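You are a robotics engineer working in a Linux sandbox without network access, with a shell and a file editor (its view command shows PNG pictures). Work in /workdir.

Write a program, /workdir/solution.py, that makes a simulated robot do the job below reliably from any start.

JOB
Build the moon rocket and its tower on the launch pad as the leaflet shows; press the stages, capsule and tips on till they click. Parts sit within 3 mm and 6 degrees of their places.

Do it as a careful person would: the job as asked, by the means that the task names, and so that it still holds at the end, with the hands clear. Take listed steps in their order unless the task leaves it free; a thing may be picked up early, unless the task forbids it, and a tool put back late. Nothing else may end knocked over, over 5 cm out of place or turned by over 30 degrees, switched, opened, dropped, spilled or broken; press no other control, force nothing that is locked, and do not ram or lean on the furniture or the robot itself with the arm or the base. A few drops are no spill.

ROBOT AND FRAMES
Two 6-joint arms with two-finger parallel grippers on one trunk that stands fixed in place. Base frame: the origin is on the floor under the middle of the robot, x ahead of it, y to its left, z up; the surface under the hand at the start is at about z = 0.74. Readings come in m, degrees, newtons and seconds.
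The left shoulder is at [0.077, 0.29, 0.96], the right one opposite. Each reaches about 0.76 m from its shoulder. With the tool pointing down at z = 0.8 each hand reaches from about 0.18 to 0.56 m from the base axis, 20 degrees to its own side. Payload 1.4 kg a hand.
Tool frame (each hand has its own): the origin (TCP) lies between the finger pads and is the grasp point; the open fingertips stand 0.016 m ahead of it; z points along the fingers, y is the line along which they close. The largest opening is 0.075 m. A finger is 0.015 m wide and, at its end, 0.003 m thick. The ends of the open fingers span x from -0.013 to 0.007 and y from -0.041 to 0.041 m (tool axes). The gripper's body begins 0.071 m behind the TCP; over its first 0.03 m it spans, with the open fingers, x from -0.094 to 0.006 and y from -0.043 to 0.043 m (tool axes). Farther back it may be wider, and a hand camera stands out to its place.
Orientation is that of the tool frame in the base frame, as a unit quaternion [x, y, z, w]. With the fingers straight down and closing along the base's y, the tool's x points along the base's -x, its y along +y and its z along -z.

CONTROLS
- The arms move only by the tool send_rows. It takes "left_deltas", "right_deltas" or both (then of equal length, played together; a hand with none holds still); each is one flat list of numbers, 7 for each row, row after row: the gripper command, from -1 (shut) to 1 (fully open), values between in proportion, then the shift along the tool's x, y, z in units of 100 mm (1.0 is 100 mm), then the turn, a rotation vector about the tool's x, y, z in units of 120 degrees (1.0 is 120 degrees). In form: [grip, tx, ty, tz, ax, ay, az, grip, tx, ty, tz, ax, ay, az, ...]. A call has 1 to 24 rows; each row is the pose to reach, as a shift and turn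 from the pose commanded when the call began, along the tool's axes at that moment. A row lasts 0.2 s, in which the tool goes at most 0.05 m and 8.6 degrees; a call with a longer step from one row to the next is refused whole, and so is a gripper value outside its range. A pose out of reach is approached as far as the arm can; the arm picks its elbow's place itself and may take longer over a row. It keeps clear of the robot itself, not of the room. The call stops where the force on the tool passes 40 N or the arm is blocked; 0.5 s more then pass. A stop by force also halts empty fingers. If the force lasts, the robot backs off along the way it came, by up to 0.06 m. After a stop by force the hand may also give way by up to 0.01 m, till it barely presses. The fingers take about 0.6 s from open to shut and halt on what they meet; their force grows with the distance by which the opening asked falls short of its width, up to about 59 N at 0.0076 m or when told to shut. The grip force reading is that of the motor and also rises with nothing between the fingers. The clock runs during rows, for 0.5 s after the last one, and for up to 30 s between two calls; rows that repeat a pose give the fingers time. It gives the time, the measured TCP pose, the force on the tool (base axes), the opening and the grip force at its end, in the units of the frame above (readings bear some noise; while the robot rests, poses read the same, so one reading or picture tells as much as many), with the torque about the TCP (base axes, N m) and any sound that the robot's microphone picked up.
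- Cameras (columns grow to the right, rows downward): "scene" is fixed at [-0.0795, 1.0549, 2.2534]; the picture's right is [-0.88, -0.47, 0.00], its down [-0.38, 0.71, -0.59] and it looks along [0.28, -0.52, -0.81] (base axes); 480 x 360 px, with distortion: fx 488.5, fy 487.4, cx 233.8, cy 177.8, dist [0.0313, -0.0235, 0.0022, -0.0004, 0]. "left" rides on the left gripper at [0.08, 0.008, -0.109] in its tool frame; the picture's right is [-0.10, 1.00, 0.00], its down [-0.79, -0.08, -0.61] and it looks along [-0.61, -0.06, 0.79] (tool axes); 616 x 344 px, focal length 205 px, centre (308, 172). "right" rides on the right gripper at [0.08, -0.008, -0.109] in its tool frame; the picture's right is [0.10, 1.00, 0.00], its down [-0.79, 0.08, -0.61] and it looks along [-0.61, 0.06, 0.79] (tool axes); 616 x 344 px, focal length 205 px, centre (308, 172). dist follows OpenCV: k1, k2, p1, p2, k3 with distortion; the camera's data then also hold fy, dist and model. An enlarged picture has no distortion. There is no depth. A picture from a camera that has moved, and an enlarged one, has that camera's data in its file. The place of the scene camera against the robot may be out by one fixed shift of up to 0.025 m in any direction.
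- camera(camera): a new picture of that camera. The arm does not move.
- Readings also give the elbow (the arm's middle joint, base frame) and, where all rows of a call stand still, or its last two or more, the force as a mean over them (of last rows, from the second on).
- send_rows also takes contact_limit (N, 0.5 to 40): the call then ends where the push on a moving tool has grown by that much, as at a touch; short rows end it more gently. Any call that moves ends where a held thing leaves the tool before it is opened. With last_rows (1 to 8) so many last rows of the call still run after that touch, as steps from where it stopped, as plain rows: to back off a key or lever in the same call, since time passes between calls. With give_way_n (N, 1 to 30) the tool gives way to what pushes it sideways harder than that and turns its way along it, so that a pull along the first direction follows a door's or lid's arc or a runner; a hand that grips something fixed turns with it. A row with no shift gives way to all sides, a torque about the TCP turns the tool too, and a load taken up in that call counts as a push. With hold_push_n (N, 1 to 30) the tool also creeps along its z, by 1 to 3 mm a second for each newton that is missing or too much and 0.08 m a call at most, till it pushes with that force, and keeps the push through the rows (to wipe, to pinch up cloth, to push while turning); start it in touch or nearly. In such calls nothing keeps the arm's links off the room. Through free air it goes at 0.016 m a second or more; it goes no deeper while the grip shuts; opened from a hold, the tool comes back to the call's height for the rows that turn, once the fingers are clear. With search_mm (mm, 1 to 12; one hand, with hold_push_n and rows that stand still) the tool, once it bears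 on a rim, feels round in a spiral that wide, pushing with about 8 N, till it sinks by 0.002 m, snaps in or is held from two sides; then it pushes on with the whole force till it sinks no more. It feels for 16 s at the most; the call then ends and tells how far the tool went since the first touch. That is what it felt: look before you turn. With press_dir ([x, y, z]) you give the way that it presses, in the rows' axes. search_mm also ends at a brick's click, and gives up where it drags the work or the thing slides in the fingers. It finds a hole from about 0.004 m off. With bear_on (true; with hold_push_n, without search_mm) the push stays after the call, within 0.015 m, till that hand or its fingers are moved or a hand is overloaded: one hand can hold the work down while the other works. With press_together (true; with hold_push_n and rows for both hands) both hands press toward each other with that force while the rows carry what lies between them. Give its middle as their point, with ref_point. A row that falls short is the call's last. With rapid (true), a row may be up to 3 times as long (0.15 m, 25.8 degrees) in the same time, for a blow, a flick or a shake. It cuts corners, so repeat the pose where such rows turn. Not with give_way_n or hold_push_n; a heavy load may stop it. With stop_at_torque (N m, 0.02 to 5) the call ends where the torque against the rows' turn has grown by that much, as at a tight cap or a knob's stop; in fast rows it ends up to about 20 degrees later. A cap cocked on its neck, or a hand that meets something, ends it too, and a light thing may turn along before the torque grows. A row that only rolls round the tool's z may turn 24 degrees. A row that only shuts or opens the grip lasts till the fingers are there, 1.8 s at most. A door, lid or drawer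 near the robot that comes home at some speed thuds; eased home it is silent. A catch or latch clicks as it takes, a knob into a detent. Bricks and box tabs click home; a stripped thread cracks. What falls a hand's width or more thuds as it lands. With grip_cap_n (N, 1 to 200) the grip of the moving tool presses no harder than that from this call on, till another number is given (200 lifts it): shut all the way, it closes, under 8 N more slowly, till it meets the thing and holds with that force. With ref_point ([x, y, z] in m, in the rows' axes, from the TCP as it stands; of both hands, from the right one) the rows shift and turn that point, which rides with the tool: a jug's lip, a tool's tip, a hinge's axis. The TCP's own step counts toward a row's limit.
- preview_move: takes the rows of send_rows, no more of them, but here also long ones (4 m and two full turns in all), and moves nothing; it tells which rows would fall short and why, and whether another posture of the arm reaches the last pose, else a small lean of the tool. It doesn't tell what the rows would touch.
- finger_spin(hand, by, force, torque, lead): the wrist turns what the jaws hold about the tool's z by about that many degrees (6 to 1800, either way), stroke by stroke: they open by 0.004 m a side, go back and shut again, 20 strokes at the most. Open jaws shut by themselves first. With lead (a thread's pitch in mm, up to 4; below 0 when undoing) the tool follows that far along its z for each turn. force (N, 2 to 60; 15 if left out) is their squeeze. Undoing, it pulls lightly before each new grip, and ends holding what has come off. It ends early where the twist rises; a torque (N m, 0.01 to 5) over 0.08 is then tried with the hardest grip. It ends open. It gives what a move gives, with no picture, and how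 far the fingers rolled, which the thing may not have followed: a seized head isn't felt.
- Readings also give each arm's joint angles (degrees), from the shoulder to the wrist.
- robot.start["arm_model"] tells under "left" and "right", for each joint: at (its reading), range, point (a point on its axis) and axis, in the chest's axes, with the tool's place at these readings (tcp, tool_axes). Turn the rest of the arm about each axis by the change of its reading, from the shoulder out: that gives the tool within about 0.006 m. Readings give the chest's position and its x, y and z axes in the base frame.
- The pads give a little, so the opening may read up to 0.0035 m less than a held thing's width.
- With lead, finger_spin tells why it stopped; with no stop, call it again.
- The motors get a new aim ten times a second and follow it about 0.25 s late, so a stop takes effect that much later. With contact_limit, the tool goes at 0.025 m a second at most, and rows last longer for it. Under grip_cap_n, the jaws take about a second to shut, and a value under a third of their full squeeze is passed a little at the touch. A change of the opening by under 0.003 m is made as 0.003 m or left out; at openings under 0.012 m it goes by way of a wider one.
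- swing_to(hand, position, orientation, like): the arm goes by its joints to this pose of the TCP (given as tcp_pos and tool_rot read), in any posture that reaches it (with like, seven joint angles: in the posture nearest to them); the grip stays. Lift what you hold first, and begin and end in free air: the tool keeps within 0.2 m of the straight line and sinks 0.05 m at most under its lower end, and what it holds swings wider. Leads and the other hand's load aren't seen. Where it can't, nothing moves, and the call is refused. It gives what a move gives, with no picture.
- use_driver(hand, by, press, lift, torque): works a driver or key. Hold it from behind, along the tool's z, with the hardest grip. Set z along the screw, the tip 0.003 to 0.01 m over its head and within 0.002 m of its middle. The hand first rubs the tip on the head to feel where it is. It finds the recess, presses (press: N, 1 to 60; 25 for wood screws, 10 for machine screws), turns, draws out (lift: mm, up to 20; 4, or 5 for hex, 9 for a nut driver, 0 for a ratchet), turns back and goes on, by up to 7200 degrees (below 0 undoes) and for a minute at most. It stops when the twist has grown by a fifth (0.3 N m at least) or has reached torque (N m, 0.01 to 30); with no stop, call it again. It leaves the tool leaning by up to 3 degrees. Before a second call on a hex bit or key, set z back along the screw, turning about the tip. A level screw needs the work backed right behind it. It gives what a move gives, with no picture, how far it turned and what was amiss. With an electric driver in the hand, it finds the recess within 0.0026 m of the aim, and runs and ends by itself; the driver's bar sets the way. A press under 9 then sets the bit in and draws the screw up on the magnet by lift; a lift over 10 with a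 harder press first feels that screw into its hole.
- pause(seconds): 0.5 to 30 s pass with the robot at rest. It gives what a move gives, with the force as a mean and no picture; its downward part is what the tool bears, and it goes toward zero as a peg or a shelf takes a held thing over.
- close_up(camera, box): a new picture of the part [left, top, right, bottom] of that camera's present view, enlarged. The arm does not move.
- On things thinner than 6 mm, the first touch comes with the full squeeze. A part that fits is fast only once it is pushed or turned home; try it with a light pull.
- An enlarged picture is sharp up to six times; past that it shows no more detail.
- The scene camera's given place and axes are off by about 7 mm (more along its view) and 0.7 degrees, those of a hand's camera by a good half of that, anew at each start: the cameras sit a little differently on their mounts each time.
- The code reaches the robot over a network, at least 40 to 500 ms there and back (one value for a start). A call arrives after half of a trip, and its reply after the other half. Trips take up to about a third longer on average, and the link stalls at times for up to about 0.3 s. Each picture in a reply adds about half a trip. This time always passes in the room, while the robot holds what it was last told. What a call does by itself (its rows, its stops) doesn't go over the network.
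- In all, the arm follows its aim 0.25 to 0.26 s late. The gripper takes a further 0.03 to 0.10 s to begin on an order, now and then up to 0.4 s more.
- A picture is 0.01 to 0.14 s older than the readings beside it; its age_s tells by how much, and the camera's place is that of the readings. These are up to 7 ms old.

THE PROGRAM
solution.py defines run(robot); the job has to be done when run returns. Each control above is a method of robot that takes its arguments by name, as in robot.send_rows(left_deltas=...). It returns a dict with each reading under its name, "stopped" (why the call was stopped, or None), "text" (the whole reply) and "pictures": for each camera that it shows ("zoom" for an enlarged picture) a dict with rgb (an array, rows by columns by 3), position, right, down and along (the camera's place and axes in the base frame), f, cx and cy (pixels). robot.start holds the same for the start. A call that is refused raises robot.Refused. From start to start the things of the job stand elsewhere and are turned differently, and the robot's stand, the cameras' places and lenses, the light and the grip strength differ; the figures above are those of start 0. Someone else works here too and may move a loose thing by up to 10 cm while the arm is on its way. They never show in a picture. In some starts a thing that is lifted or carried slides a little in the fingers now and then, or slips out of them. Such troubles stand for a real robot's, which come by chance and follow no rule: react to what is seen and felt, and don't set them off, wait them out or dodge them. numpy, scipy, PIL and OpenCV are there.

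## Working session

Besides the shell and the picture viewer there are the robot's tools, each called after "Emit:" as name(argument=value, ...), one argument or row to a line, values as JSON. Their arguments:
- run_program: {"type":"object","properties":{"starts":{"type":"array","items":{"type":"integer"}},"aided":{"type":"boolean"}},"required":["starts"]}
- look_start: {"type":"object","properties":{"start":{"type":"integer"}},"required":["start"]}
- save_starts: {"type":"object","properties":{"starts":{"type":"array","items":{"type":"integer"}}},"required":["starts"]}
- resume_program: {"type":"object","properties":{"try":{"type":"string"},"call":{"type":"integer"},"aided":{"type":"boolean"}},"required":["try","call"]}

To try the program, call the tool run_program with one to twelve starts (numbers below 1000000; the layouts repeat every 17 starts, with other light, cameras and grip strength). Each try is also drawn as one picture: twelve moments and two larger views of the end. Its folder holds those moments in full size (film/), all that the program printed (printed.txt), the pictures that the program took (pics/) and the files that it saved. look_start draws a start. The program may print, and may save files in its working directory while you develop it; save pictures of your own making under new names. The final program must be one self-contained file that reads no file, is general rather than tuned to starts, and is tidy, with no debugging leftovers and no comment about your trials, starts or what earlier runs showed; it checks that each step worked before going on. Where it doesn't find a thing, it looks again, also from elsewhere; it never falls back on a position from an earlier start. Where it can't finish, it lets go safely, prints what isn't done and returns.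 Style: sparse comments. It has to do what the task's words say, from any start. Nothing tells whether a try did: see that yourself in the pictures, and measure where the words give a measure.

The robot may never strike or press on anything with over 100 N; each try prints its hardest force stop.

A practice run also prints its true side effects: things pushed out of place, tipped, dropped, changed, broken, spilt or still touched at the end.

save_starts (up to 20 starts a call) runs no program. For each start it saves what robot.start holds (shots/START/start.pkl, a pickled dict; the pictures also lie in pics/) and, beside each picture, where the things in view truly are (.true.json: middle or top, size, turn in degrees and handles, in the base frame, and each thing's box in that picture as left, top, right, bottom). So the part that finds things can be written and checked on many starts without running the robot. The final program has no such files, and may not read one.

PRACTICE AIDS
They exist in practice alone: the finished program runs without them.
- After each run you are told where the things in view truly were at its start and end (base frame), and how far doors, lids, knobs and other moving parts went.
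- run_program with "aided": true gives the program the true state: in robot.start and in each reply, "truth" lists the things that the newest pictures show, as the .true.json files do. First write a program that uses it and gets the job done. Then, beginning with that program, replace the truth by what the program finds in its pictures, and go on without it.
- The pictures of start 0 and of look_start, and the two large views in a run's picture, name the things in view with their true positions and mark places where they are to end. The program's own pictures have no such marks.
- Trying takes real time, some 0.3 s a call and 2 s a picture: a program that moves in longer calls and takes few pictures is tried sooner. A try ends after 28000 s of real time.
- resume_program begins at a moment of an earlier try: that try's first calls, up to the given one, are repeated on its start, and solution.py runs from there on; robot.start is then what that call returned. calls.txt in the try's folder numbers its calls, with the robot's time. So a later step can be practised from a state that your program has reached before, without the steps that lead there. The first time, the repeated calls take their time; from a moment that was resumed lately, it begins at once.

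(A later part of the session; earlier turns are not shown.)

```bash
cd /workdir/dev; cat job.py
```

```text
from plan import *
from contextlib import contextmanager

SURVEY = {'left': [[15, 0, 100, 70, -10, 35], [-40, 20, 80, 80, -30, 105], [25, 30, 65, 80, -10, 100],
                   [20, 30, 60, 80, 0, -40], [30, 25, 80, 75, 35, -100], [-20, -15, 110, 55, 0, -80]],
          'right': [[10, 5, 95, 75, -15, 10], [5, -5, 115, 60, -35, 100], [45, -5, 115, 20, 10, 100],
                    [15, 20, 75, 80, 10, -30], [35, 30, 70, 80, 25, -95], [5, 25, 75, 70, 5, -80]]}
AROUND = np.array([EX, -EX, EY, -EY, EZ, -EZ])
ASKEW = [*0.005 * AROUND[:5], *(np.r_[0.003 * EZ, rad(angle) * axis] for angle in (10, 20) for axis in AROUND[:4])]
ELBOW_ROOM = Shape().lathe([(100, 0), (100, 13)]).done()
PARK = {'left': rad([50, -20, 115, 50, 0, 0]), 'right': rad([-12, -25, 120, 55, 0, 0])}


class Step:
    """A step of the leaflet, in mm: the seat on the pad, how deep the part goes on and from how high it comes down."""

    def __init__(self, kind, seat, entry, rise, host):
        self.kind, self.host, self.clicks = kind, host, kind in LEDGES
        self.seat, self.entry, self.rise = turn(2, rad(seat[3])) @ shift(*np.array(seat[:3]) * MM), entry * MM, rise * MM


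STEPS = [Step(TAIL, (0, 0, 0, 0), 10.5, 40, PAD),
         *(Step(FIN, (0, 36, 0, yaw), 30, 55, TAIL) for yaw in (0, 180)),
         *(Step(BOOSTER, (36, 0, 0, yaw), 11.4, 65, PAD) for yaw in (0, 180)),
         Step(FIRST, (0, 0, 38, 0), 10, 115, TAIL),
         Step(YOKE, (0, 0, 122, 0), 26, 50, FIRST),
         *(Step(TIP, (x, y, 126, 0), 11, 50, BOOSTER) for x, y in PINS),
         Step(SECOND, (0, 0, 136, 0), 12, 45, FIRST),
         Step(CAPSULE, (0, 0, 182, 0), 9, 35, SECOND),
         Step(SPIKE, (0, 0, 209, 0), 7, 30, CAPSULE),
         Step(TOWER, (*SOCKET, 0, 0), 13.6, 40, PAD)]


class Thing:
    def __init__(self, kind, T):
        self.kind, self.T, self.step = kind, T, None
        self.lost, self.sought = True, False

    def points(self):
        return apply(self.T, self.kind.skin)


def alike(kind, T, like):
    """Of the poses in which the part looks as it does at T, the one nearest to the other pose."""
    D = inv(T) @ like
    angle = np.arctan2(D[1, 0] - D[0, 1], D[0, 0] + D[1, 1])
    return T @ turn(2, angle - wrap(angle, 2 * np.pi / kind.fold) if kind.fold else angle)


def arm_body(arm, q):
    body, around = Shape(), unit([p for p in product((-1, 0, 1), repeat=3) if any(p)])
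    for P, radii in ((hand_points(arm.tool(q), OPEN), HAND[:, 3]), (limb_points(arm, q), LIMB_RADII)):
        P = (P[:, None] + radii[:, None, None] * around).reshape(-1, 3)
        body.solid(P[np.argmax(P @ around.T, 0)] / MM)
    return body.done(), np.eye(4)


def scatter(arm, attempt):
    """Offsets in a spiral; it is drawn out along the view, where the foot of a long part is least certain."""
    across = unit(arm.tool()[:3, 1] * (1, 1, 0))
    along = np.cross(across, EZ) * np.sign(np.cross(across, EZ) @ (arm.tool() @ (arm.hold - arm.eye))[:3, 3])
    angle = 2.4 * (attempt - 1)
    return np.sqrt(attempt) * ((0.0005 + 0.014 * norm(arm.hold[:3, 3])) * np.cos(angle) * along + 0.0006 * np.sin(angle) * across)


class Job:
    def __init__(self, robot):
        self.arms = [Arm(robot, hand) for hand in BASE]
        self.things = [Thing(kind, shift(0.45, 0.1, MAT_Z)) for kind in KIT]
        self.pad, self.room, self.step, self.last = self.things[0], None, None, None

    # Knowing where things are

    def survey(self):
        self.arms[1].follow([PARK['right']])
        views, corner = [], None
        for arm in self.arms:
            stops = []
            for q in SURVEY[arm.hand]:
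                arm.follow([rad(q)])
                tiles = arm.tiles()
                stops.append((arm.q, arm.play, tiles))
            arm.follow([PARK[arm.hand]])
            seen = arm.calibrate(stops)
            own = mat_corner(seen)
            corner = own if corner is None else corner
            arm.shift_frame(corner - own)
            views += [v.posed(shift(*(corner - own)) @ v.T) for v in seen]
        self.room = Room(corner)
        self.room.find_leaflet(views)
        self.room.find_cloth(views)
        for thing in self.search(views, np.zeros(2), 1):
            if thing.kind in STANDS:
                self.room.fixtures.append((STANDS[thing.kind], thing.T))

    def search(self, views, centre, radius, level=None):
        known = self.bodies(*self.assembly()) if self.pad.lost else self.bodies()
        found, search = [], Search(self.room, views, centre - radius, centre + radius, known, level)
        for kind, fit in search.find([t.kind for t in self.things if t.lost]):
            thing = min((t for t in self.things if t.lost and t.kind is kind), key=lambda t: norm((t.T - fit.T)[:2, 3]))
            if thing is self.pad:
                self.move_pad(kind.resting(fit.T, self.room))
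            thing.T, thing.lost, thing.sought = kind.resting(fit.T, self.room), False, False
            found.append(thing)
        return found

    def look_round(self, point, count=3):
        """Pictures of a place from several sides."""
        rng, choices, views, sides = np.random.default_rng(len(self.arms[0].cal.seen)), [], [], [EZ * -1]
        for arm in self.arms:
            qs = rng.uniform(rad([-80, -25, 50, -20, -50, -110]), rad([80, 50, 130, 80, 50, 110]), (20000, 6))
            C = arm.cal.camera(qs)
            away, local = C[:, :3, 3] - point, apply(inv(C), point[None])[:, 0]
            good = norm(unit(local) - (0, -0.35, 0.94), axis=1) < 0.3
            good &= (np.abs(norm(away, axis=1) - 0.27) < 0.06) & (unit(away)[:, 2] > 0.6) & (leeway(arm.hand, qs) > rad(5))
            qs, away = qs[good][:150], away[good][:150]
            free = self.space(arm).along(arm, qs) > 0.025 if len(qs) else []
            choices += [(arm, q, side) for q, side in zip(qs[free], unit(away[free]))]
        while choices and len(sides) <= count:
            arm, q, side = choices.pop(int(np.argmax([norm(c[2] - sides, axis=1).min() + c[2][2] for c in choices])))
            self.clear_way(arm)
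            if self.space(arm).route(arm, q) is not None:
                self.go(arm, q, OPEN)
                views += arm.recalibrate(arm.tiles())
                sides.append(side)
        return views

    def seek(self, thing):
        """Looks for a lost thing: round its last place, then all over the table."""
        patches = [(*(self.room.low + (0.16, y)), MAT_Z) for y in (0.05, 0.28, 0.52, 0.75)]
        last, views = np.r_[thing.T[:2, 3], np.clip(thing.T[2, 3] - 0.08, MAT_Z, 0.86)], []
        for point in [last] + sorted(np.array(patches), key=lambda p: norm(p - last)):
            fresh = self.look_round(point)
            fit = self.measure(thing, views_of(thing.points(), fresh), 0.004, 0.002, ASKEW * self.perched(thing, self.step))
            if self.perched(thing, self.step) and fit.score > thing.kind.need + 0.1 and fit.count > 40:
                thing.T, thing.lost = fit.T, False
                return
            for other in self.things:
                if not other.lost and not other.step and norm((other.T[:3, 3] - point)[:2]) < 0.16:
                    fit = self.measure(other, views_of(other.points(), fresh), 0.004, 0.002)
                    other.lost = fit.count > 80 and fit.score < 0.7 * other.kind.need
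            views += fresh
            self.search(views, point[:2], 0.2 if point is last else 0.3)
            for support in self.assembly():
                if thing.lost and not self.pad.lost and support.kind in (PAD, YOKE) and norm((support.T[:3, 3] - point)[:2]) < 0.3:
                    self.search(views, support.T[:2, 3], support.kind.shape.radius, support.T[2, 3] + 0.004 * (support.kind is YOKE))
            if not thing.lost:
                return
        thing.sought = True

    def bodies(self, *skip):
        return [(t.kind.shape, t.T) for t in self.things if t not in skip and not t.lost]

    def screens(self, *skip):
        return [(shape, T, -0.001) for shape, T in (*self.bodies(*skip), *self.room.fixtures)]

    def assembly(self):
        return [t for t in self.things if t.step or t is self.pad]

    def move_pad(self, T):
        change = T @ inv(self.pad.T)
        for thing in self.assembly():
            thing.T = change @ thing.T

    def measure(self, thing, views, reach, loose, steps=()):
        if not views:
            return Fit(thing.T, 0.0, 0, None)
        spread = (loose, loose, 0.0008, 0.03, 0.03, 30 * loose)
        enough = 0.65 if thing.kind is TOWER else thing.kind.need + 0.1
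        return fit_round(thing.kind.shape, thing.T, enough, steps, views, spread, reach, self.screens(thing))

    def sight(self, arm, thing, reach, loose):
        """Takes a close look at a part that is to be picked up."""
        fit = self.measure(thing, [arm.look(thing.points(), 2000 * reach + 4)], reach, loose, reach * AROUND[:4])
        if fit.score < thing.kind.need or fit.count < 15:
            thing.lost = True
            raise Setback('the %s is not where it was' % thing.kind.name)
        thing.T = alike(thing.kind, fit.T, thing.T)

    def sight_pad(self, arm):
        """The pad's pose as the arm sees it from where it is."""
        built = self.assembly()
        group = Group([(t.kind.shape, inv(self.pad.T) @ t.T) for t in built], np.zeros(3))
        views = arm.recalibrate([arm.look(np.vstack([t.points() for t in built]), 12)])
        screens = self.screens(arm.held, *built) + [(arm.held.kind.shape, arm.tool() @ arm.hold, -0.002)]
        fit = fit_round(group, self.pad.T, 0.42, 0.008 * AROUND, views, (0.004, 0.004, 0.002, 0.008, 0.008, 0.03), 0.008, screens, 500)
        if fit.score < 0.3:
            self.pad.lost = fit.count > 100
            raise Setback('the pad is not where it was')
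        self.move_pad(fit.T)
        return fit.T

    def sight_host(self, arm, step, goal):
        """The part's seat, from a close look at what it goes on."""
        thing, kind = arm.held, step.kind
        host = min((t for t in self.assembly() if t.kind is step.host), key=lambda t: norm((t.T - goal)[:2, 3]))
        nominal = self.pad.T @ (host.step.seat if host.step else np.eye(4))
        around = apply(shift(z=step.entry) @ goal, kind.skin[kind.skin[:, 2] < 0.02] * (1.6, 1.6, 0))
        shown = [kind.skin] if kind.shape.high[2] < 0.1 else [kind.skin, kind.skin[kind.skin[:, 2] < 0.05]]
        views = [arm.look(np.vstack([apply(arm.tool() @ arm.hold, P), around, around - 0.02 * EZ]), 14) for P in shown]
        self.assure_hold(arm, views)
        held = [(kind.shape, arm.tool() @ arm.hold, -0.001)]
        spread = (0.0012, 0.0012, 0.0004, 0.005, 0.005, 0.03 if host.step else 0.005)
        fit = fit_pose(host.kind.shape, host.T, views, spread, 0.003, self.screens(thing, host) + held)
        return alike(host.kind, fit.T, nominal) @ inv(nominal) @ goal

    def check_hold(self, arm, views=None, fresh=False):
        """Measures how the part sits in the fingers, where it may have slid; a change within the picture's doubt is left out."""
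        views = views or [arm.look(apply(arm.tool() @ arm.hold, arm.held.kind.skin), 18)]
        kind, T, screens = arm.held.kind, arm.tool(), self.screens(arm.held)
        skew = 0.008 if kind is TOWER else 0.03
        spread = np.array([0.0015, 0.0005, 0.0015, skew, 0.06, skew])
        fit = first = fit_pose(kind.shape, T @ arm.hold, views, spread, 0.004, screens, axes=T[:3, :3])
        down = unit(T[2, :3] * (-1, 0, -1))
        slides = [down * s for s in np.arange(0, 0.01 + 0.4 * kind.shape.radius, 0.005)]
        for angles in ((0,), (8, -8, 16, -16, 28, -28)):
            for angle, slide in product(rad(angles), slides + [*0.006 * AROUND[[0, 1, 4]]]) if fit.score < 0.7 else ():
                guess = T @ shift(*slide) @ turn(1, angle) @ arm.hold
                other = fit_pose(kind.shape, guess, views, 2.5 * spread, 0.005, screens, axes=T[:3, :3])
                fit = other if other.score > max(fit.score, first.score + 0.12) and other.count > 0.5 * first.count else fit
        if fit.score < 0.8 * kind.need:
            return False
        found, middle = alike(kind, fit.T, T @ arm.hold), shift(*kind.shape.middle)
        change = gap(T @ arm.hold @ middle, found @ middle)
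        if fresh or change @ np.linalg.solve(fit.cov, change) > 9:
            arm.hold = inv(T) @ found
        return True

    def assure_hold(self, arm, views=None, fresh=False):
        if not self.check_hold(arm, views, fresh):
            raise Setback('the %s has shifted in the fingers' % arm.held.kind.name)

    # Moving through the room

    def robot_bodies(self, arm, parked=False):
        return [(TRUNK, arm.cal.base())] + [arm_body(a, PARK[a.hand] if parked else a.q) for a in self.arms if a is not arm]

    def space(self, arm, *skip, parked=False, ghosts=()):
        robot = self.robot_bodies(arm, parked) if arm else []
        return Space(self.room, [*self.bodies(*skip), *self.room.fixtures, *self.room.leaflet, *robot, *ghosts])

    def go(self, arm, goal, opening=None):
        """Through free air to the joint angles or the pose."""
        goal = arm.joints(goal) if goal.ndim > 1 else goal
        arm.opening = opening or arm.opening
        way = None if np.isnan(goal).any() else self.space(arm, arm.held).route(arm, goal)
        if way is None:
            raise Setback('there is no free way for the %s hand' % arm.hand)
        if not arm.travel(way):
            raise Setback('the %s hand was stopped: %s' % (arm.hand, arm.stopped))

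    def clear_way(self, arm=None):
        for other in self.arms:
            if other is not arm and np.abs(other.q - PARK[other.hand]).max() > rad(5):
                self.go(other, PARK[other.hand])

    def planner(self, thing, holds=HOLDS, skip=(), ghosts=()):
        spaces = {None: self.space(None, thing, *skip, ghosts=ghosts)}
        for arm in self.arms:
            spaces[arm] = self.space(arm, thing, *skip, parked=True, ghosts=ghosts)
            spaces[arm, 'robot'] = Space(self.room, self.robot_bodies(arm, True))
        return Planner(self.arms, holds[thing.kind], spaces)

    # Handling parts

    def widest(self, thing, T, width, gaps):
        """The opening that leaves the fingers most room on both their sides."""
        openings = np.minimum(width + 2 * np.array(gaps), OPEN)
        space = self.space(None, thing)
        free = np.min([space.hand(np.tile(T @ shift(z=-back), (len(gaps), 1, 1)), openings, floor=4) for back in (0, 0.01, 0.025)], 0)
        return openings[np.argmax(np.minimum(free, (openings - width) / 2))]

    @contextmanager
    def approach(self, thing, move, opening):
        """Brings the hand up to the part by sight and gives the pose to take; backs off after a setback."""
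        arm, thing.T = move.arm, move.start
        self.go(arm, thing.T @ move.H @ shift(z=-BACK), opening)
        arm.recalibrate([arm.picture(arm.pixels(apply(thing.T, thing.kind.shape.middle)), 2.0)])
        self.sight(arm, thing, 0.006, 0.004)
        try:
            arm.reach(thing.T @ move.H @ shift(z=-0.02), 0.012)
            self.sight(arm, thing, 0.003, 0.002)
            yield thing.T @ move.H
        except Setback:
            arm.line(thing.T @ move.H @ shift(z=-BACK), 0.012)
            raise

    def pick(self, thing, move):
        arm, kind = move.arm, thing.kind
        opening = self.widest(thing, move.start @ move.H, move.width, (0.002, 0.003, 0.004, 0.006, 0.008, 0.01))
        with self.approach(thing, move, opening) as grasp:
            arm.reach(grasp @ shift(z=-0.008), 0.006)
            arm.reach(grasp, 0.004)
            arm.settle(grasp, 0.0018)
            arm.grip(0)
            if not max(0.002, move.width - 0.005) < arm.width < move.width + 0.003:
                arm.grip(opening)
                raise Setback('the fingers closed beside the ' + kind.name)
        arm.held, arm.hold = thing, inv(arm.tool()) @ thing.T
        arm.hold = shift(y=(inv(move.H) - arm.hold)[1, 3]) @ arm.hold
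        lift = LIFT + self.step.entry * self.perched(thing, self.step)
        arm.line(shift(z=lift) @ grasp, 0.008)
        arm.line(shift(z=lift + 0.01) @ grasp @ shift(z=-0.025))
        self.assure_hold(arm, fresh=True)

    def let_go(self, arm):
        thing, T = arm.held, arm.tool()
        thing.T, arm.held = T @ arm.hold, None
        arm.grip(self.widest(thing, T, arm.width + 0.002, (0.002, 0.003, 0.004, 0.006)), 3)

    def back_off(self, arm):
        arm.line(arm.tool() @ shift(z=-BACK), 0.012)

    def set_down(self, move):
        arm, thing = move.arm, move.arm.held
        end = alike(thing.kind, move.end, move.end @ move.H @ arm.hold) @ inv(arm.hold)
        self.go(arm, shift(z=LIFT + 0.01) @ end @ shift(z=-0.025))
        arm.recalibrate([arm.picture(arm.pixels(apply(move.end, thing.kind.shape.middle)), 2.0)])
        seen = self.check_hold(arm)
        if seen:
            end = alike(thing.kind, move.end, end @ arm.hold) @ inv(arm.hold)
            if self.space(None, thing).hand(end[None], arm.width + 0.001, floor=1)[0] < -0.003 or not joint_room(arm.joints(end)) > 0:
                raise Setback('the %s cannot be set down as it sits in the fingers' % thing.kind.name)
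            arm.line(shift(z=0.007) @ end, 0.008)
            arm.line(shift(z=-0.002) @ end, 0.003, free=False)
        else:
            arm.feel_down(end, 0.028)
        self.let_go(arm)
        thing.T, thing.lost = shift(*(thing.T[:3, 3] - move.end[:3, 3]) * (1, 1, 0)) @ move.rest, not seen
        self.back_off(arm)

    def free_hands(self):
        for arm in self.arms:
            if arm.held:
                move = self.planner(arm.held).way_out(arm)
                if move is None:
                    spot = shift(*self.planner(arm.held).spots(1)[0] - (arm.tool() @ arm.hold)[:3, 3]) @ arm.tool()
                    lowest = min(*apply(spot @ arm.hold, arm.held.kind.skin)[:, 2], *hand_points(spot, arm.width)[:, 2] - HAND[:, 3])
                    end = shift(z=MAT_Z + 0.002 - lowest) @ spot @ arm.hold
                    move = Move(arm, inv(arm.hold), arm.width, None, end, end, 0)
                self.set_down(move)

    def lower(self, arm, aim, step):
        """Feeds the part down, wiggling it where it sticks. True once it is in."""
        def height():
            return (arm.tool() @ arm.hold - aim)[2, 3]
        end = aim @ inv(arm.hold)
        while height() > (0.5 * step.entry if step.clicks else 0.0015):
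            before = height()
            enough = max(before - 0.003, 0.0015)
            arm.line(shift(z=max(before - 0.008, -0.003)) @ end, 0.003, free=False)
            if height() > enough:
                if step.kind is TOWER and height() > 0.6 * step.entry:
                    return False
                ahead = unit(np.r_[(aim - arm.tool() @ arm.hold)[:2, 3], 0])
                sways = [ahead, ahead, np.cross(EZ, ahead), -ahead, -ahead, np.cross(ahead, EZ), ahead, 0, 0]
                arm.push(shift(z=height() - 0.003) @ end, [2.2 * sway - 2.5 * EZ for sway in sways])
                if height() > enough:
                    if height() > min(0.006, 0.35 * step.entry):
                        return False
                    break
        return norm((arm.tool() @ arm.hold - aim)[:2, 3]) < 0.011

    def press(self, arm, T, point, forces, opening=None):
        """Presses harder and harder till the part clicks or the hand gives way, then eases off."""
        for force in forces:
            ramp = (force - 2.5, force - 1, force, force) if force < 22 else (force - 5, force - 1.5, force, force, force, force - 6, 15)
            firm = arm.push(T, np.outer(ramp, -EZ), point)
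            if not firm or self.clicked() or norm(gap(T, arm.tool())[:3]) > 0.005 + 0.0005 * ramp[-1]:
                break
        if firm and force > 5:
            firm = arm.push(T, np.outer(np.linspace(ramp[-1], 3, int(ramp[-1] / 4) + 2)[1:], -EZ), point)
        arm.push(T if firm else arm.tool(), np.zeros((2, 3)), point, opening)

    def press_home(self, thing, move):
        """Presses a part that sits on its seat with the fingertips on its ledge, where they cannot slide."""
        arm = move.arm
        with self.approach(thing, move, move.width + 0.008) as T:
            arm.reach(shift(z=0.004) @ T, 0.005)
            arm.settle(shift(z=0.004) @ T, 0.0015)
            arm.grip(move.width, 3)
            arm.line(T, 0.002, free=False)
            self.press(arm, T, apply(T, 0.016 * EZ), (4, 10, 16, 20, 24, 27, 30, 33, 36), move.width + 0.006)
        self.back_off(arm)
        if not self.clicked():
            raise Setback('the %s has not clicked' % thing.kind.name)

    def seat(self, step, move):
        arm, thing, kind = move.arm, move.arm.held, step.kind
        spin = inv(self.pad.T @ step.seat) @ alike(kind, move.end, move.end @ move.H @ arm.hold)
        berth = shift(y=0.003 * (kind is FIN))
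        self.go(arm, shift(z=step.rise) @ self.pad.T @ step.seat @ spin @ berth @ inv(arm.hold))
        self.assure_hold(arm)
        goal = self.sight_pad(arm) @ step.seat @ spin
        end = goal @ inv(arm.hold)
        if not joint_room(arm.joints(end)) > 0 or self.space(None, thing).hand(end[None], arm.width + 0.001)[0] < -0.0025:
            raise Setback('the %s cannot be put on as it sits in the fingers' % kind.name)
        arm.settle(shift(z=step.rise) @ goal @ berth @ inv(arm.hold), 0.002)
        try:
            arm.reach(shift(z=step.entry + 0.009) @ goal @ berth @ inv(arm.hold), 0.008)
            for attempt in range(10):
                aim = self.sight_host(arm, step, goal)
                trial = shift(*scatter(arm, attempt)) @ aim
                arm.line(shift(z=step.entry + 0.003) @ trial @ inv(arm.hold), 0.004)
                if self.lower(arm, trial, step):
                    break
                arm.line(shift(z=step.entry + 0.009 - (arm.tool() @ arm.hold - aim)[2, 3]) @ arm.tool(), 0.005, free=False)
            else:
                raise Setback('the %s does not go on' % kind.name)
            end = shift(*(arm.tool() @ arm.hold - aim)[:2, 3] / 2) @ aim @ inv(arm.hold)
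            self.press(arm, end, aim[:3, 3], (5, 10, 14) if step.clicks else (4,))
        except Setback:
            arm.line(shift(z=step.rise - (arm.tool() @ arm.hold - goal)[2, 3]) @ arm.tool(), 0.008)
            raise
        self.let_go(arm)
        thing.T = aim
        self.back_off(arm)
        self.confirm(arm, thing, step)

    def confirm(self, arm, thing, step):
        """Checks that the part has stayed on its seat; one that has not clicked yet is left to be pressed home."""
        aim = thing.T
        views, spread = [arm.look(thing.points(), 18)], (0.002,) * 3 + (0.04,) * 3
        fit = fit_round(thing.kind.shape, aim, thing.kind.need, ASKEW * (not self.clicked()), views, spread, 0.004, self.screens(thing))
        if not self.clicked() and fit.score < 0.8 * thing.kind.need and fit.count > 15:
            thing.lost = True
            raise Setback('the %s has not stayed on' % thing.kind.name)
        thing.T = fit.T
        if self.home(thing, step, aim):
            thing.T, thing.step = moved(aim, gap(aim, fit.T) * (1, 1, 0, 0, 0, 1)), step
        elif not (step.clicks and self.perched(thing, step, square=True)):
            raise Setback('the %s sits askew' % thing.kind.name)

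    # The job

    def clicked(self):
        return any(arm.clicked for arm in self.arms)

    def perched(self, thing, step, square=False):
        """Whether the part is on the step's seat, home or not; square: so that it can be pressed home."""
        D = inv(self.pad.T @ step.seat) @ thing.T
        high, tilt = (0.6 * step.entry, 8) if square else (step.entry + 0.004, 25)
        return bool(norm(D[:2, 3]) < 0.007 and -0.005 < D[2, 3] < high and D[2, 2] > np.cos(rad(tilt)))

    def home(self, thing, step, seat):
        off = gap(seat, alike(thing.kind, thing.T, seat))
        return self.clicked() if step.clicks else off[2] < 0.003 and norm(off[:2]) < 0.004 and norm(off[3:5]) < rad(6)

    def loose(self, kinds=KIT[1:]):
        return [t for t in self.things if t.kind in kinds and not t.step and not t.lost]

    def put_by(self, thing, shunned, *ghosts):
        """A move to a spot from where the part gets to its seat when its turn comes."""
        step = [s for s in STEPS if s.kind is thing.kind][-1]
        planner = self.planner(thing, ghosts=[*self.built_by(step), *ghosts])
        return planner.plan(thing.T, self.pad.T @ step.seat, step, shunned, self.planner(thing))

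    def built_by(self, step):
        return [(s.kind.shape, self.pad.T @ s.seat) for s in STEPS[:STEPS.index(step)] if not any(t.step is s for t in self.things)]

    def fetch_early(self, shunned):
        """Moves for parts that the rocket would come to stand in the way of."""
        for thing in self.loose():
            step = [s for s in STEPS if s.kind is thing.kind][-1]
            gone = self.loose([s.kind for s in STEPS[:STEPS.index(step)]])
            later = self.planner(thing, skip=gone, ghosts=self.built_by(step)).access(thing.T)
            if later > 3.5 and later > self.planner(thing).access(thing.T) + 1.5:
                yield thing, self.put_by(thing, shunned)

    def make_room(self, thing, step, shunned):
        """Moves for neighbours that stand in the way of the part or of its seat."""
        for T, seated in ((thing.T, None), (self.pad.T @ step.seat, step)):
            cost = self.planner(thing).access(T, seated)
            near = sorted((t for t in self.loose() if t is not thing), key=lambda t: norm((t.T - T)[:2, 3]))
            for k, other in enumerate(near[:4] if cost > 4.5 else ()):
                if max(self.planner(thing, skip=near[:k + 1]).access(T, seated), self.planner(other).access(other.T)) < cost - 2:
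                    yield other, self.put_by(other, shunned, (ELBOW_ROOM, shift(*T[:2, 3], MAT_Z)))

    def options(self, step, shunned):
        """Parts and moves that bring the step on, the most fitting first; a move is None where there is no way."""
        parts = self.loose([step.kind])
        for thing in parts:
            if step.clicks and self.perched(thing, step, square=True) and sum(m.end is None for m in shunned[-4:]) < 4:
                yield thing, self.planner(thing, LEDGES).visit(thing.T, step, shunned)
        if step is STEPS[0] and len(shunned) < 3:
            yield from self.fetch_early(shunned)
        for thing in sorted(parts, key=lambda t: (t is not self.last, self.planner(t).access(t.T) > 4.5, norm((t.T - self.pad.T)[:2, 3]))):
            yield from self.make_room(thing, step, shunned)
            yield thing, self.planner(thing).plan(thing.T, self.pad.T @ step.seat, step, shunned)

    def advance(self, step, shunned):
        """One move of a part: to its seat, to a spot on the way or aside, or down on its seat."""
        self.free_hands()
        for thing in self.things:
            if thing.lost and (not thing.sought or thing is self.pad or thing.kind is step.kind and not self.loose([step.kind])):
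                self.seek(thing)
        if self.pad.lost or not self.loose([step.kind]):
            raise Impasse('the %s is nowhere to be seen' % (PAD if self.pad.lost else step.kind).name)
        for thing in self.loose([step.kind]):
            if self.perched(thing, step) and self.home(thing, step, self.pad.T @ step.seat):
                thing.T, thing.step = self.pad.T @ step.seat, step
                return
        thing, move = next((option for option in self.options(step, shunned) if option[1]), (None, None))
        if move is None:
            raise Impasse('the %s cannot be brought to its seat' % step.kind.name)
        self.last = thing
        shunned.append(move)
        self.clear_way(move.arm)
        if move.end is None:
            return self.press_home(thing, move)
        self.pick(thing, move)
        self.seat(step, move) if move.rest is None else self.set_down(move)
        shunned.pop()

    def do(self, step):
        self.step, shunned, tries = step, [], 0
        for arm in self.arms:
            arm.clicked = False
        while not any(t.step is step for t in self.things):
            tries += 1
            if tries > 16:
                raise Impasse('the %s would not go on' % step.kind.name)
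            try:
                self.advance(step, shunned)
            except Setback as why:
                print('%s; trying again' % why)

    def withdraw(self):
        """Sets down what is held and takes the hands clear."""
        for _ in range(4):
            try:
                self.free_hands()
                return self.clear_way()
            except (Setback, Impasse) as why:
                print(why)


def run(robot):
    job = Job(robot)
    try:
        job.survey()
        for step in STEPS:
            job.do(step)
    except Exception as why:
        print('Stopping: %s.' % why)
    if job.room:
        job.withdraw()
    undone = [step.kind.name for step in STEPS if not any(thing.step is step for thing in job.things)]
    print('Not put on: %s.' % ', '.join(undone) if undone else 'The rocket and its tower stand on the pad.')
```

```bash
cd /workdir/dev; cat arm.py
```

```text
from room import *

STIFFNESS = np.array([80.0, 80, 80, 10.5, 10.5, 10.5])
DRAG = rad([[-0.27, -1.0, -0.56, -0.42, -0.38, -0.35], [0.29, 0.72, 0.42, 0.42, 0.4, 0.35]])
OPEN, SQUEEZE = 0.075, 24
WIDTH, HEIGHT, FOCAL = 616, 344, 205


class Setback(Exception):
    """A move went wrong; it is planned anew."""


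class Impasse(Exception):
    """The job cannot be finished."""


class Arm:
    """One arm, driven in joint space; q is where the joints are, aim where they are told to be."""

    def __init__(self, robot, hand):
        self.robot, self.hand = robot, hand
        self.cal, self.eye = Calibration(hand), MOUNT[hand]
        self.q = read_joints(robot.start, hand)
        self.aim, self.play = self.q.copy(), np.zeros(6)
        self.opening, self.width = OPEN, robot.start[hand + '_width']
        self.force, self.clicked, self.stopped = np.zeros(3), False, None
        self.held, self.hold, self.cast, self.bias = None, None, np.zeros(2), np.zeros(6)
        self.at_rest, self.doubt = True, 0.0

    def tool(self, q=None):
        """The true pose of the TCP, now or at the given joint readings."""
        return (self.cal.camera(self.q, self.play) if q is None else self.cal.camera(q)) @ inv(self.eye)

    def joints(self, T):
        """Joint readings that bring the TCP to the true pose T."""
        q = ik(self.hand, inv(self.cal.base()) @ T @ (self.eye @ inv(self.cal.mount())))
        return q - self.cal.bend(q - self.cal.bend(q))

    def take(self, reply, path=()):
        for q in (*path, read_joints(reply, self.hand)):
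            self.play = np.clip(self.play + (q - self.q) / PLAY, -1, 1)
            self.q = q
        self.width = reply[self.hand + '_width']
        self.force = np.array(reply.get(self.hand + '_mean force', reply[self.hand + '_contact_force']))
        self.clicked |= any(sound in str(reply.get('heard')) for sound in ('snap', 'click'))
        if reply['stopped']:
            self.aim, self.doubt = self.q.copy(), 4.0
        if 'crash' in str(reply.get('heard')):
            raise Impasse('something has broken')
        if self.held and (self.width < 0.0015 or 'left the tool' in str(reply['stopped'])):
            thing, self.held = self.held, None
            thing.T, thing.lost = self.tool() @ self.hold, True
            raise Setback('the %s has slipped out of the fingers' % thing.kind.name)

    def send(self, aims, opening=None, **options):
        """One row for each set of joint angles. False if the robot stopped on the way."""
        self.opening = self.opening if opening is None else float(np.clip(opening, 0, OPEN))
        aims = np.clip(aims, Q_MIN, Q_MAX)
        for chunk in np.array_split(aims, (len(aims) + 23) // 24):
            D = inv(fk(self.hand, self.aim)) @ fk(self.hand, chunk)
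            rows = np.c_[np.full(len(D), 2 * self.opening / OPEN - 1), D[:, :3, 3] / 0.1, deg(logr(D[:, :3, :3])) / 120]
            try:
                reply = self.robot.send_rows(**{self.hand + '_deltas': rows.ravel().tolist()}, **options)
            except self.robot.Refused as why:
                raise Setback('a move was refused: %s' % why)
            far = np.abs(chunk[-1] - self.aim).max() > rad(4) and norm(reply[self.hand + '_contact_force']) < 5
            self.aim, self.at_rest, self.stopped = chunk[-1], False, reply['stopped']
            self.take(reply, chunk[:-1] + read_joints(reply, self.hand) - chunk[-1] if far and not reply['stopped'] else ())
            if self.stopped:
                self.rest()
                return False
        return True

    def follow(self, path, speed=0.04, opening=None, free=True, **options):
        """Along a polyline of joint angles, at so many m a row, easing in and out and allowing for friction."""
        nodes = np.vstack([self.q, path])
        dense = np.vstack([nodes[:1]] + [np.linspace(a, b, 13)[1:] for a, b in zip(nodes, nodes[1:])])
        T = fk(self.hand, dense)
        step = inv(T[:-1]) @ T[1:]
        length = np.maximum(norm(step[:, :3, 3], axis=1), norm(logr(step[:, :3, :3]), axis=1) * 0.04 / rad(7))
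        along = np.r_[0, np.cumsum(length + 1e-9)]
        count = int(np.ceil(along[-1] / speed + 2))
        k = np.arange(count)
        pace = np.minimum(1, np.minimum((k + 0.7) / 2, (count - k - 0.5) / 2.5))
        at = np.cumsum(pace) / pace.sum() * along[-1]
        qs = np.stack([np.interp(at, along, column) for column in dense.T], 1)
        self.bias = self.bias * np.exp(-np.abs(qs[-1] - self.q).max() / rad(25))
        lead, aims = self.aim - self.q, []
        for a, b in zip(np.vstack([self.q, qs]), qs):
            wanted = np.where(b > a, DRAG[1], DRAG[0]) + self.bias
            lead = lead + (wanted - lead) * np.minimum(1, np.abs(b - a) / rad(0.05))
            aims.append(b + lead)
        done = self.send(self.spaced(aims), opening, **options)
        if done and free:
            # A stop leaves the robot's aim unknown; it is learnt from how the next moves end.
            self.doubt /= 1 + self.doubt
            self.aim = self.aim - self.doubt * (qs[-1] - self.q)
            self.bias = np.clip(self.bias + 0.4 * (1 - self.doubt) * (qs[-1] - self.q), -rad(1), rad(1))
        return done

    def travel(self, way):
        """Through free air. Ending well off means that the robot's aim is not the one kept here."""
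        done = self.follow(way, 0.03 if self.held else 0.04)
        off = gap(self.tool(), self.tool(way[-1]))
        if done and (norm(off[:3]) > 0.013 or norm(off[3:]) > rad(1.5)):
            self.aim, self.doubt = self.aim - 0.8 * (way[-1] - self.q), 1.0
            done = self.follow(way[-1:], 0.02)
        return done

    def spaced(self, aims):
        """The same aims, with rows put in where a step would be too long."""
        out = [self.aim]
        for aim in aims:
            step = gap(fk(self.hand, out[-1]), fk(self.hand, aim))
            n = int(max(norm(step[:3]) / 0.047, norm(step[3:]) / rad(8.1)) + 1)
            out += list(np.linspace(out[-1], aim, n + 1)[1:])
        return np.array(out[1:])

    def line(self, T, speed=0.02, opening=None, free=True):
        A = self.tool()
        step = gap(A, T)
        count = int(norm(step[:3]) / 0.015) + 1
        path = self.joints(np.array([moved(A, step * k / count) for k in range(1, count + 1)]))
        path = path[~np.isnan(path).any(1)]
        return len(path) > 0 and self.follow(path + self.slack(path[-1]), speed, opening, free)

    def reach(self, T, speed):
        """A straight move that has to arrive."""
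        for _ in range(2):
            if not self.line(T, speed):
                break
            if norm(gap(self.tool(), T)[:3]) < 0.007:
                return
        raise Setback('the %s hand did not get there' % self.hand)

    def settle(self, T, within, tries=3):
        """Each short move ends a little off anew, the more so as the arm is stretched."""
        for k in range(tries):
            allowed = within * 1.3 ** k * np.interp(self.q[2], rad([36, 45, 65]), (3.5, 1.6, 1))
            if norm(gap(self.tool(), T) * np.repeat([1, 0.04], 3)) > allowed:
                self.line(T, 0.006)

    def feel_down(self, T, height):
        """Lowers the hand toward the pose till it is held back, then eases off."""
        for z in np.arange(height, -0.012, -0.006):
            self.line(shift(z=z) @ T, 0.004, free=False)
            above = (self.tool() - T)[2, 3]
            if above > z + 0.006:
                return self.line(shift(z=above - 0.002) @ T, 0.003, free=False)

    def push(self, T, forces, point=None, opening=None):
        """Aims so far beyond the pose that the point, or else what is held, presses with each of the forces in turn."""
        q = self.joints(T)
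        if np.isnan(q).any():
            raise Setback('the %s hand cannot press there' % self.hand)
        J = jacobian(self.hand, q, (T @ self.hold)[:3, 3] if point is None else point)
        down, forces = np.linalg.solve(J, -np.eye(6)[2]), np.array(forces)
        lead = DRAG.mean(0) + np.clip(down / 0.5, -1, 1) * np.diff(DRAG, axis=0) / 2 * (forces[:, 2:] < 0)
        return self.send(self.spaced(q + forces @ J[:3] / STIFFNESS + lead + self.bias), opening)

    def slack(self, q):
        """What a joint has to go beyond q for its link to get there."""
        return -self.cal.p[24:30] * np.sign(q - self.q - self.cal.p[24:30] * self.play)

    def grip(self, opening, rows=2):
        return self.send([self.aim] * rows, opening, grip_cap_n=SQUEEZE)

    def rest(self):
        for _ in range(0 if self.at_rest else 5):
            before = self.q
            self.take(self.robot.pause(seconds=0.5))
            if np.abs(self.q - before).max() < rad(0.15):
                break
        self.at_rest = True

    def picture(self, centre=(WIDTH / 2, HEIGHT / 2), zoom=1.0):
        self.rest()
        if zoom < 1.05:
            picture = self.robot.camera(camera=self.hand)['pictures'][self.hand]
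        else:
            half = np.array([WIDTH, HEIGHT]) / zoom / 2
            centre = np.clip(centre, half, (WIDTH, HEIGHT) - half)
            picture = self.robot.close_up(camera=self.hand, box=[*(centre - half).tolist(), *(centre + half).tolist()])['pictures']['zoom']
        view = View(picture, self.cal.camera(self.q, self.play), self.cast)
        view.near = [(gripper_shape(self.width), view.T @ inv(self.eye), -0.0015)]
        return view

    def pixels(self, P, C=None):
        P = apply(inv(self.cal.camera(self.q, self.play) if C is None else C), P)
        return P[..., :2] / np.maximum(P[..., 2:], 0.01) * FOCAL + (WIDTH / 2, HEIGHT / 2)

    def look(self, P, margin=8, most=6.0):
        """The most enlarged picture that holds the points."""
        uv = np.clip(self.pixels(P), 0, (WIDTH, HEIGHT))
        low, high = uv.min(0) - margin, uv.max(0) + margin
        return self.picture((low + high) / 2, min(most, *((WIDTH, HEIGHT) / (high - low))))

    def tiles(self):
        return [self.picture((u, v), 2.2) for v in (78, 200) for u in (173, 443)]

    def recalibrate(self, views):
        """Sharpens the calibration by the mat's grid, where these fresh pictures show it."""
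        found = grid_pose(views, views[0].T)
        if found and norm(gap(views[0].T, found[0])[3:]) < rad(1.5):
            self.cal.seen.append((self.q, self.play, *found))
            self.cal.fit()
        return [v.posed(self.cal.camera(self.q, self.play)) for v in views]

    def calibrate(self, stops):
        """First calibration from the pictures of several stops. Returns those pictures, placed by the grid."""
        grids = [None] * len(stops)
        for k in [*range(len(stops))] * 2:
            q, play, views = stops[k]
            found = None if grids[k] else grid_pose(views, self.cal.camera(q, play))
            if found and (found[1] > 0.02 or self.cal.seen):
                grids[k] = found
                self.cal.seen.append((q, play, *found))
                self.cal.fit(True)
        out = []
        for (q, play, views), found in zip(stops, grids):
            C = self.cal.camera(q, play)
            error = gap(C, found[0] if found else C)
            out += [v.posed(moved(C, np.r_[wrap(error[:2], 0.01), error[2:]])) for v in views]
        fingers, bare = gripper_shape(self.width), [v.posed(np.eye(4)) for v in out[:12]]
        for v in bare:
            v.near = []
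        steps = sorted(lattice((-0.01, -0.008), (0.011, 0.009), 0.004).reshape(-1, 3) @ self.eye[:3, :3], key=norm)
        self.eye = inv(fit_round(fingers, inv(self.eye), 0.68, steps, bare, (0.004,) * 3 + (0.012,) * 3, 0.005).T)
        self.cast = colour_cast(out)
        for v in out:
            v.cast, v.near = self.cast, [(fingers, v.T @ inv(self.eye), -0.0015)]
        return out

    def shift_frame(self, step):
        self.cal.seen = [(q, play, shift(*step) @ C, *rest) for q, play, C, *rest in self.cal.seen]
        self.cal.p[:2] += step
        self.cal.mean[:2] += step
```

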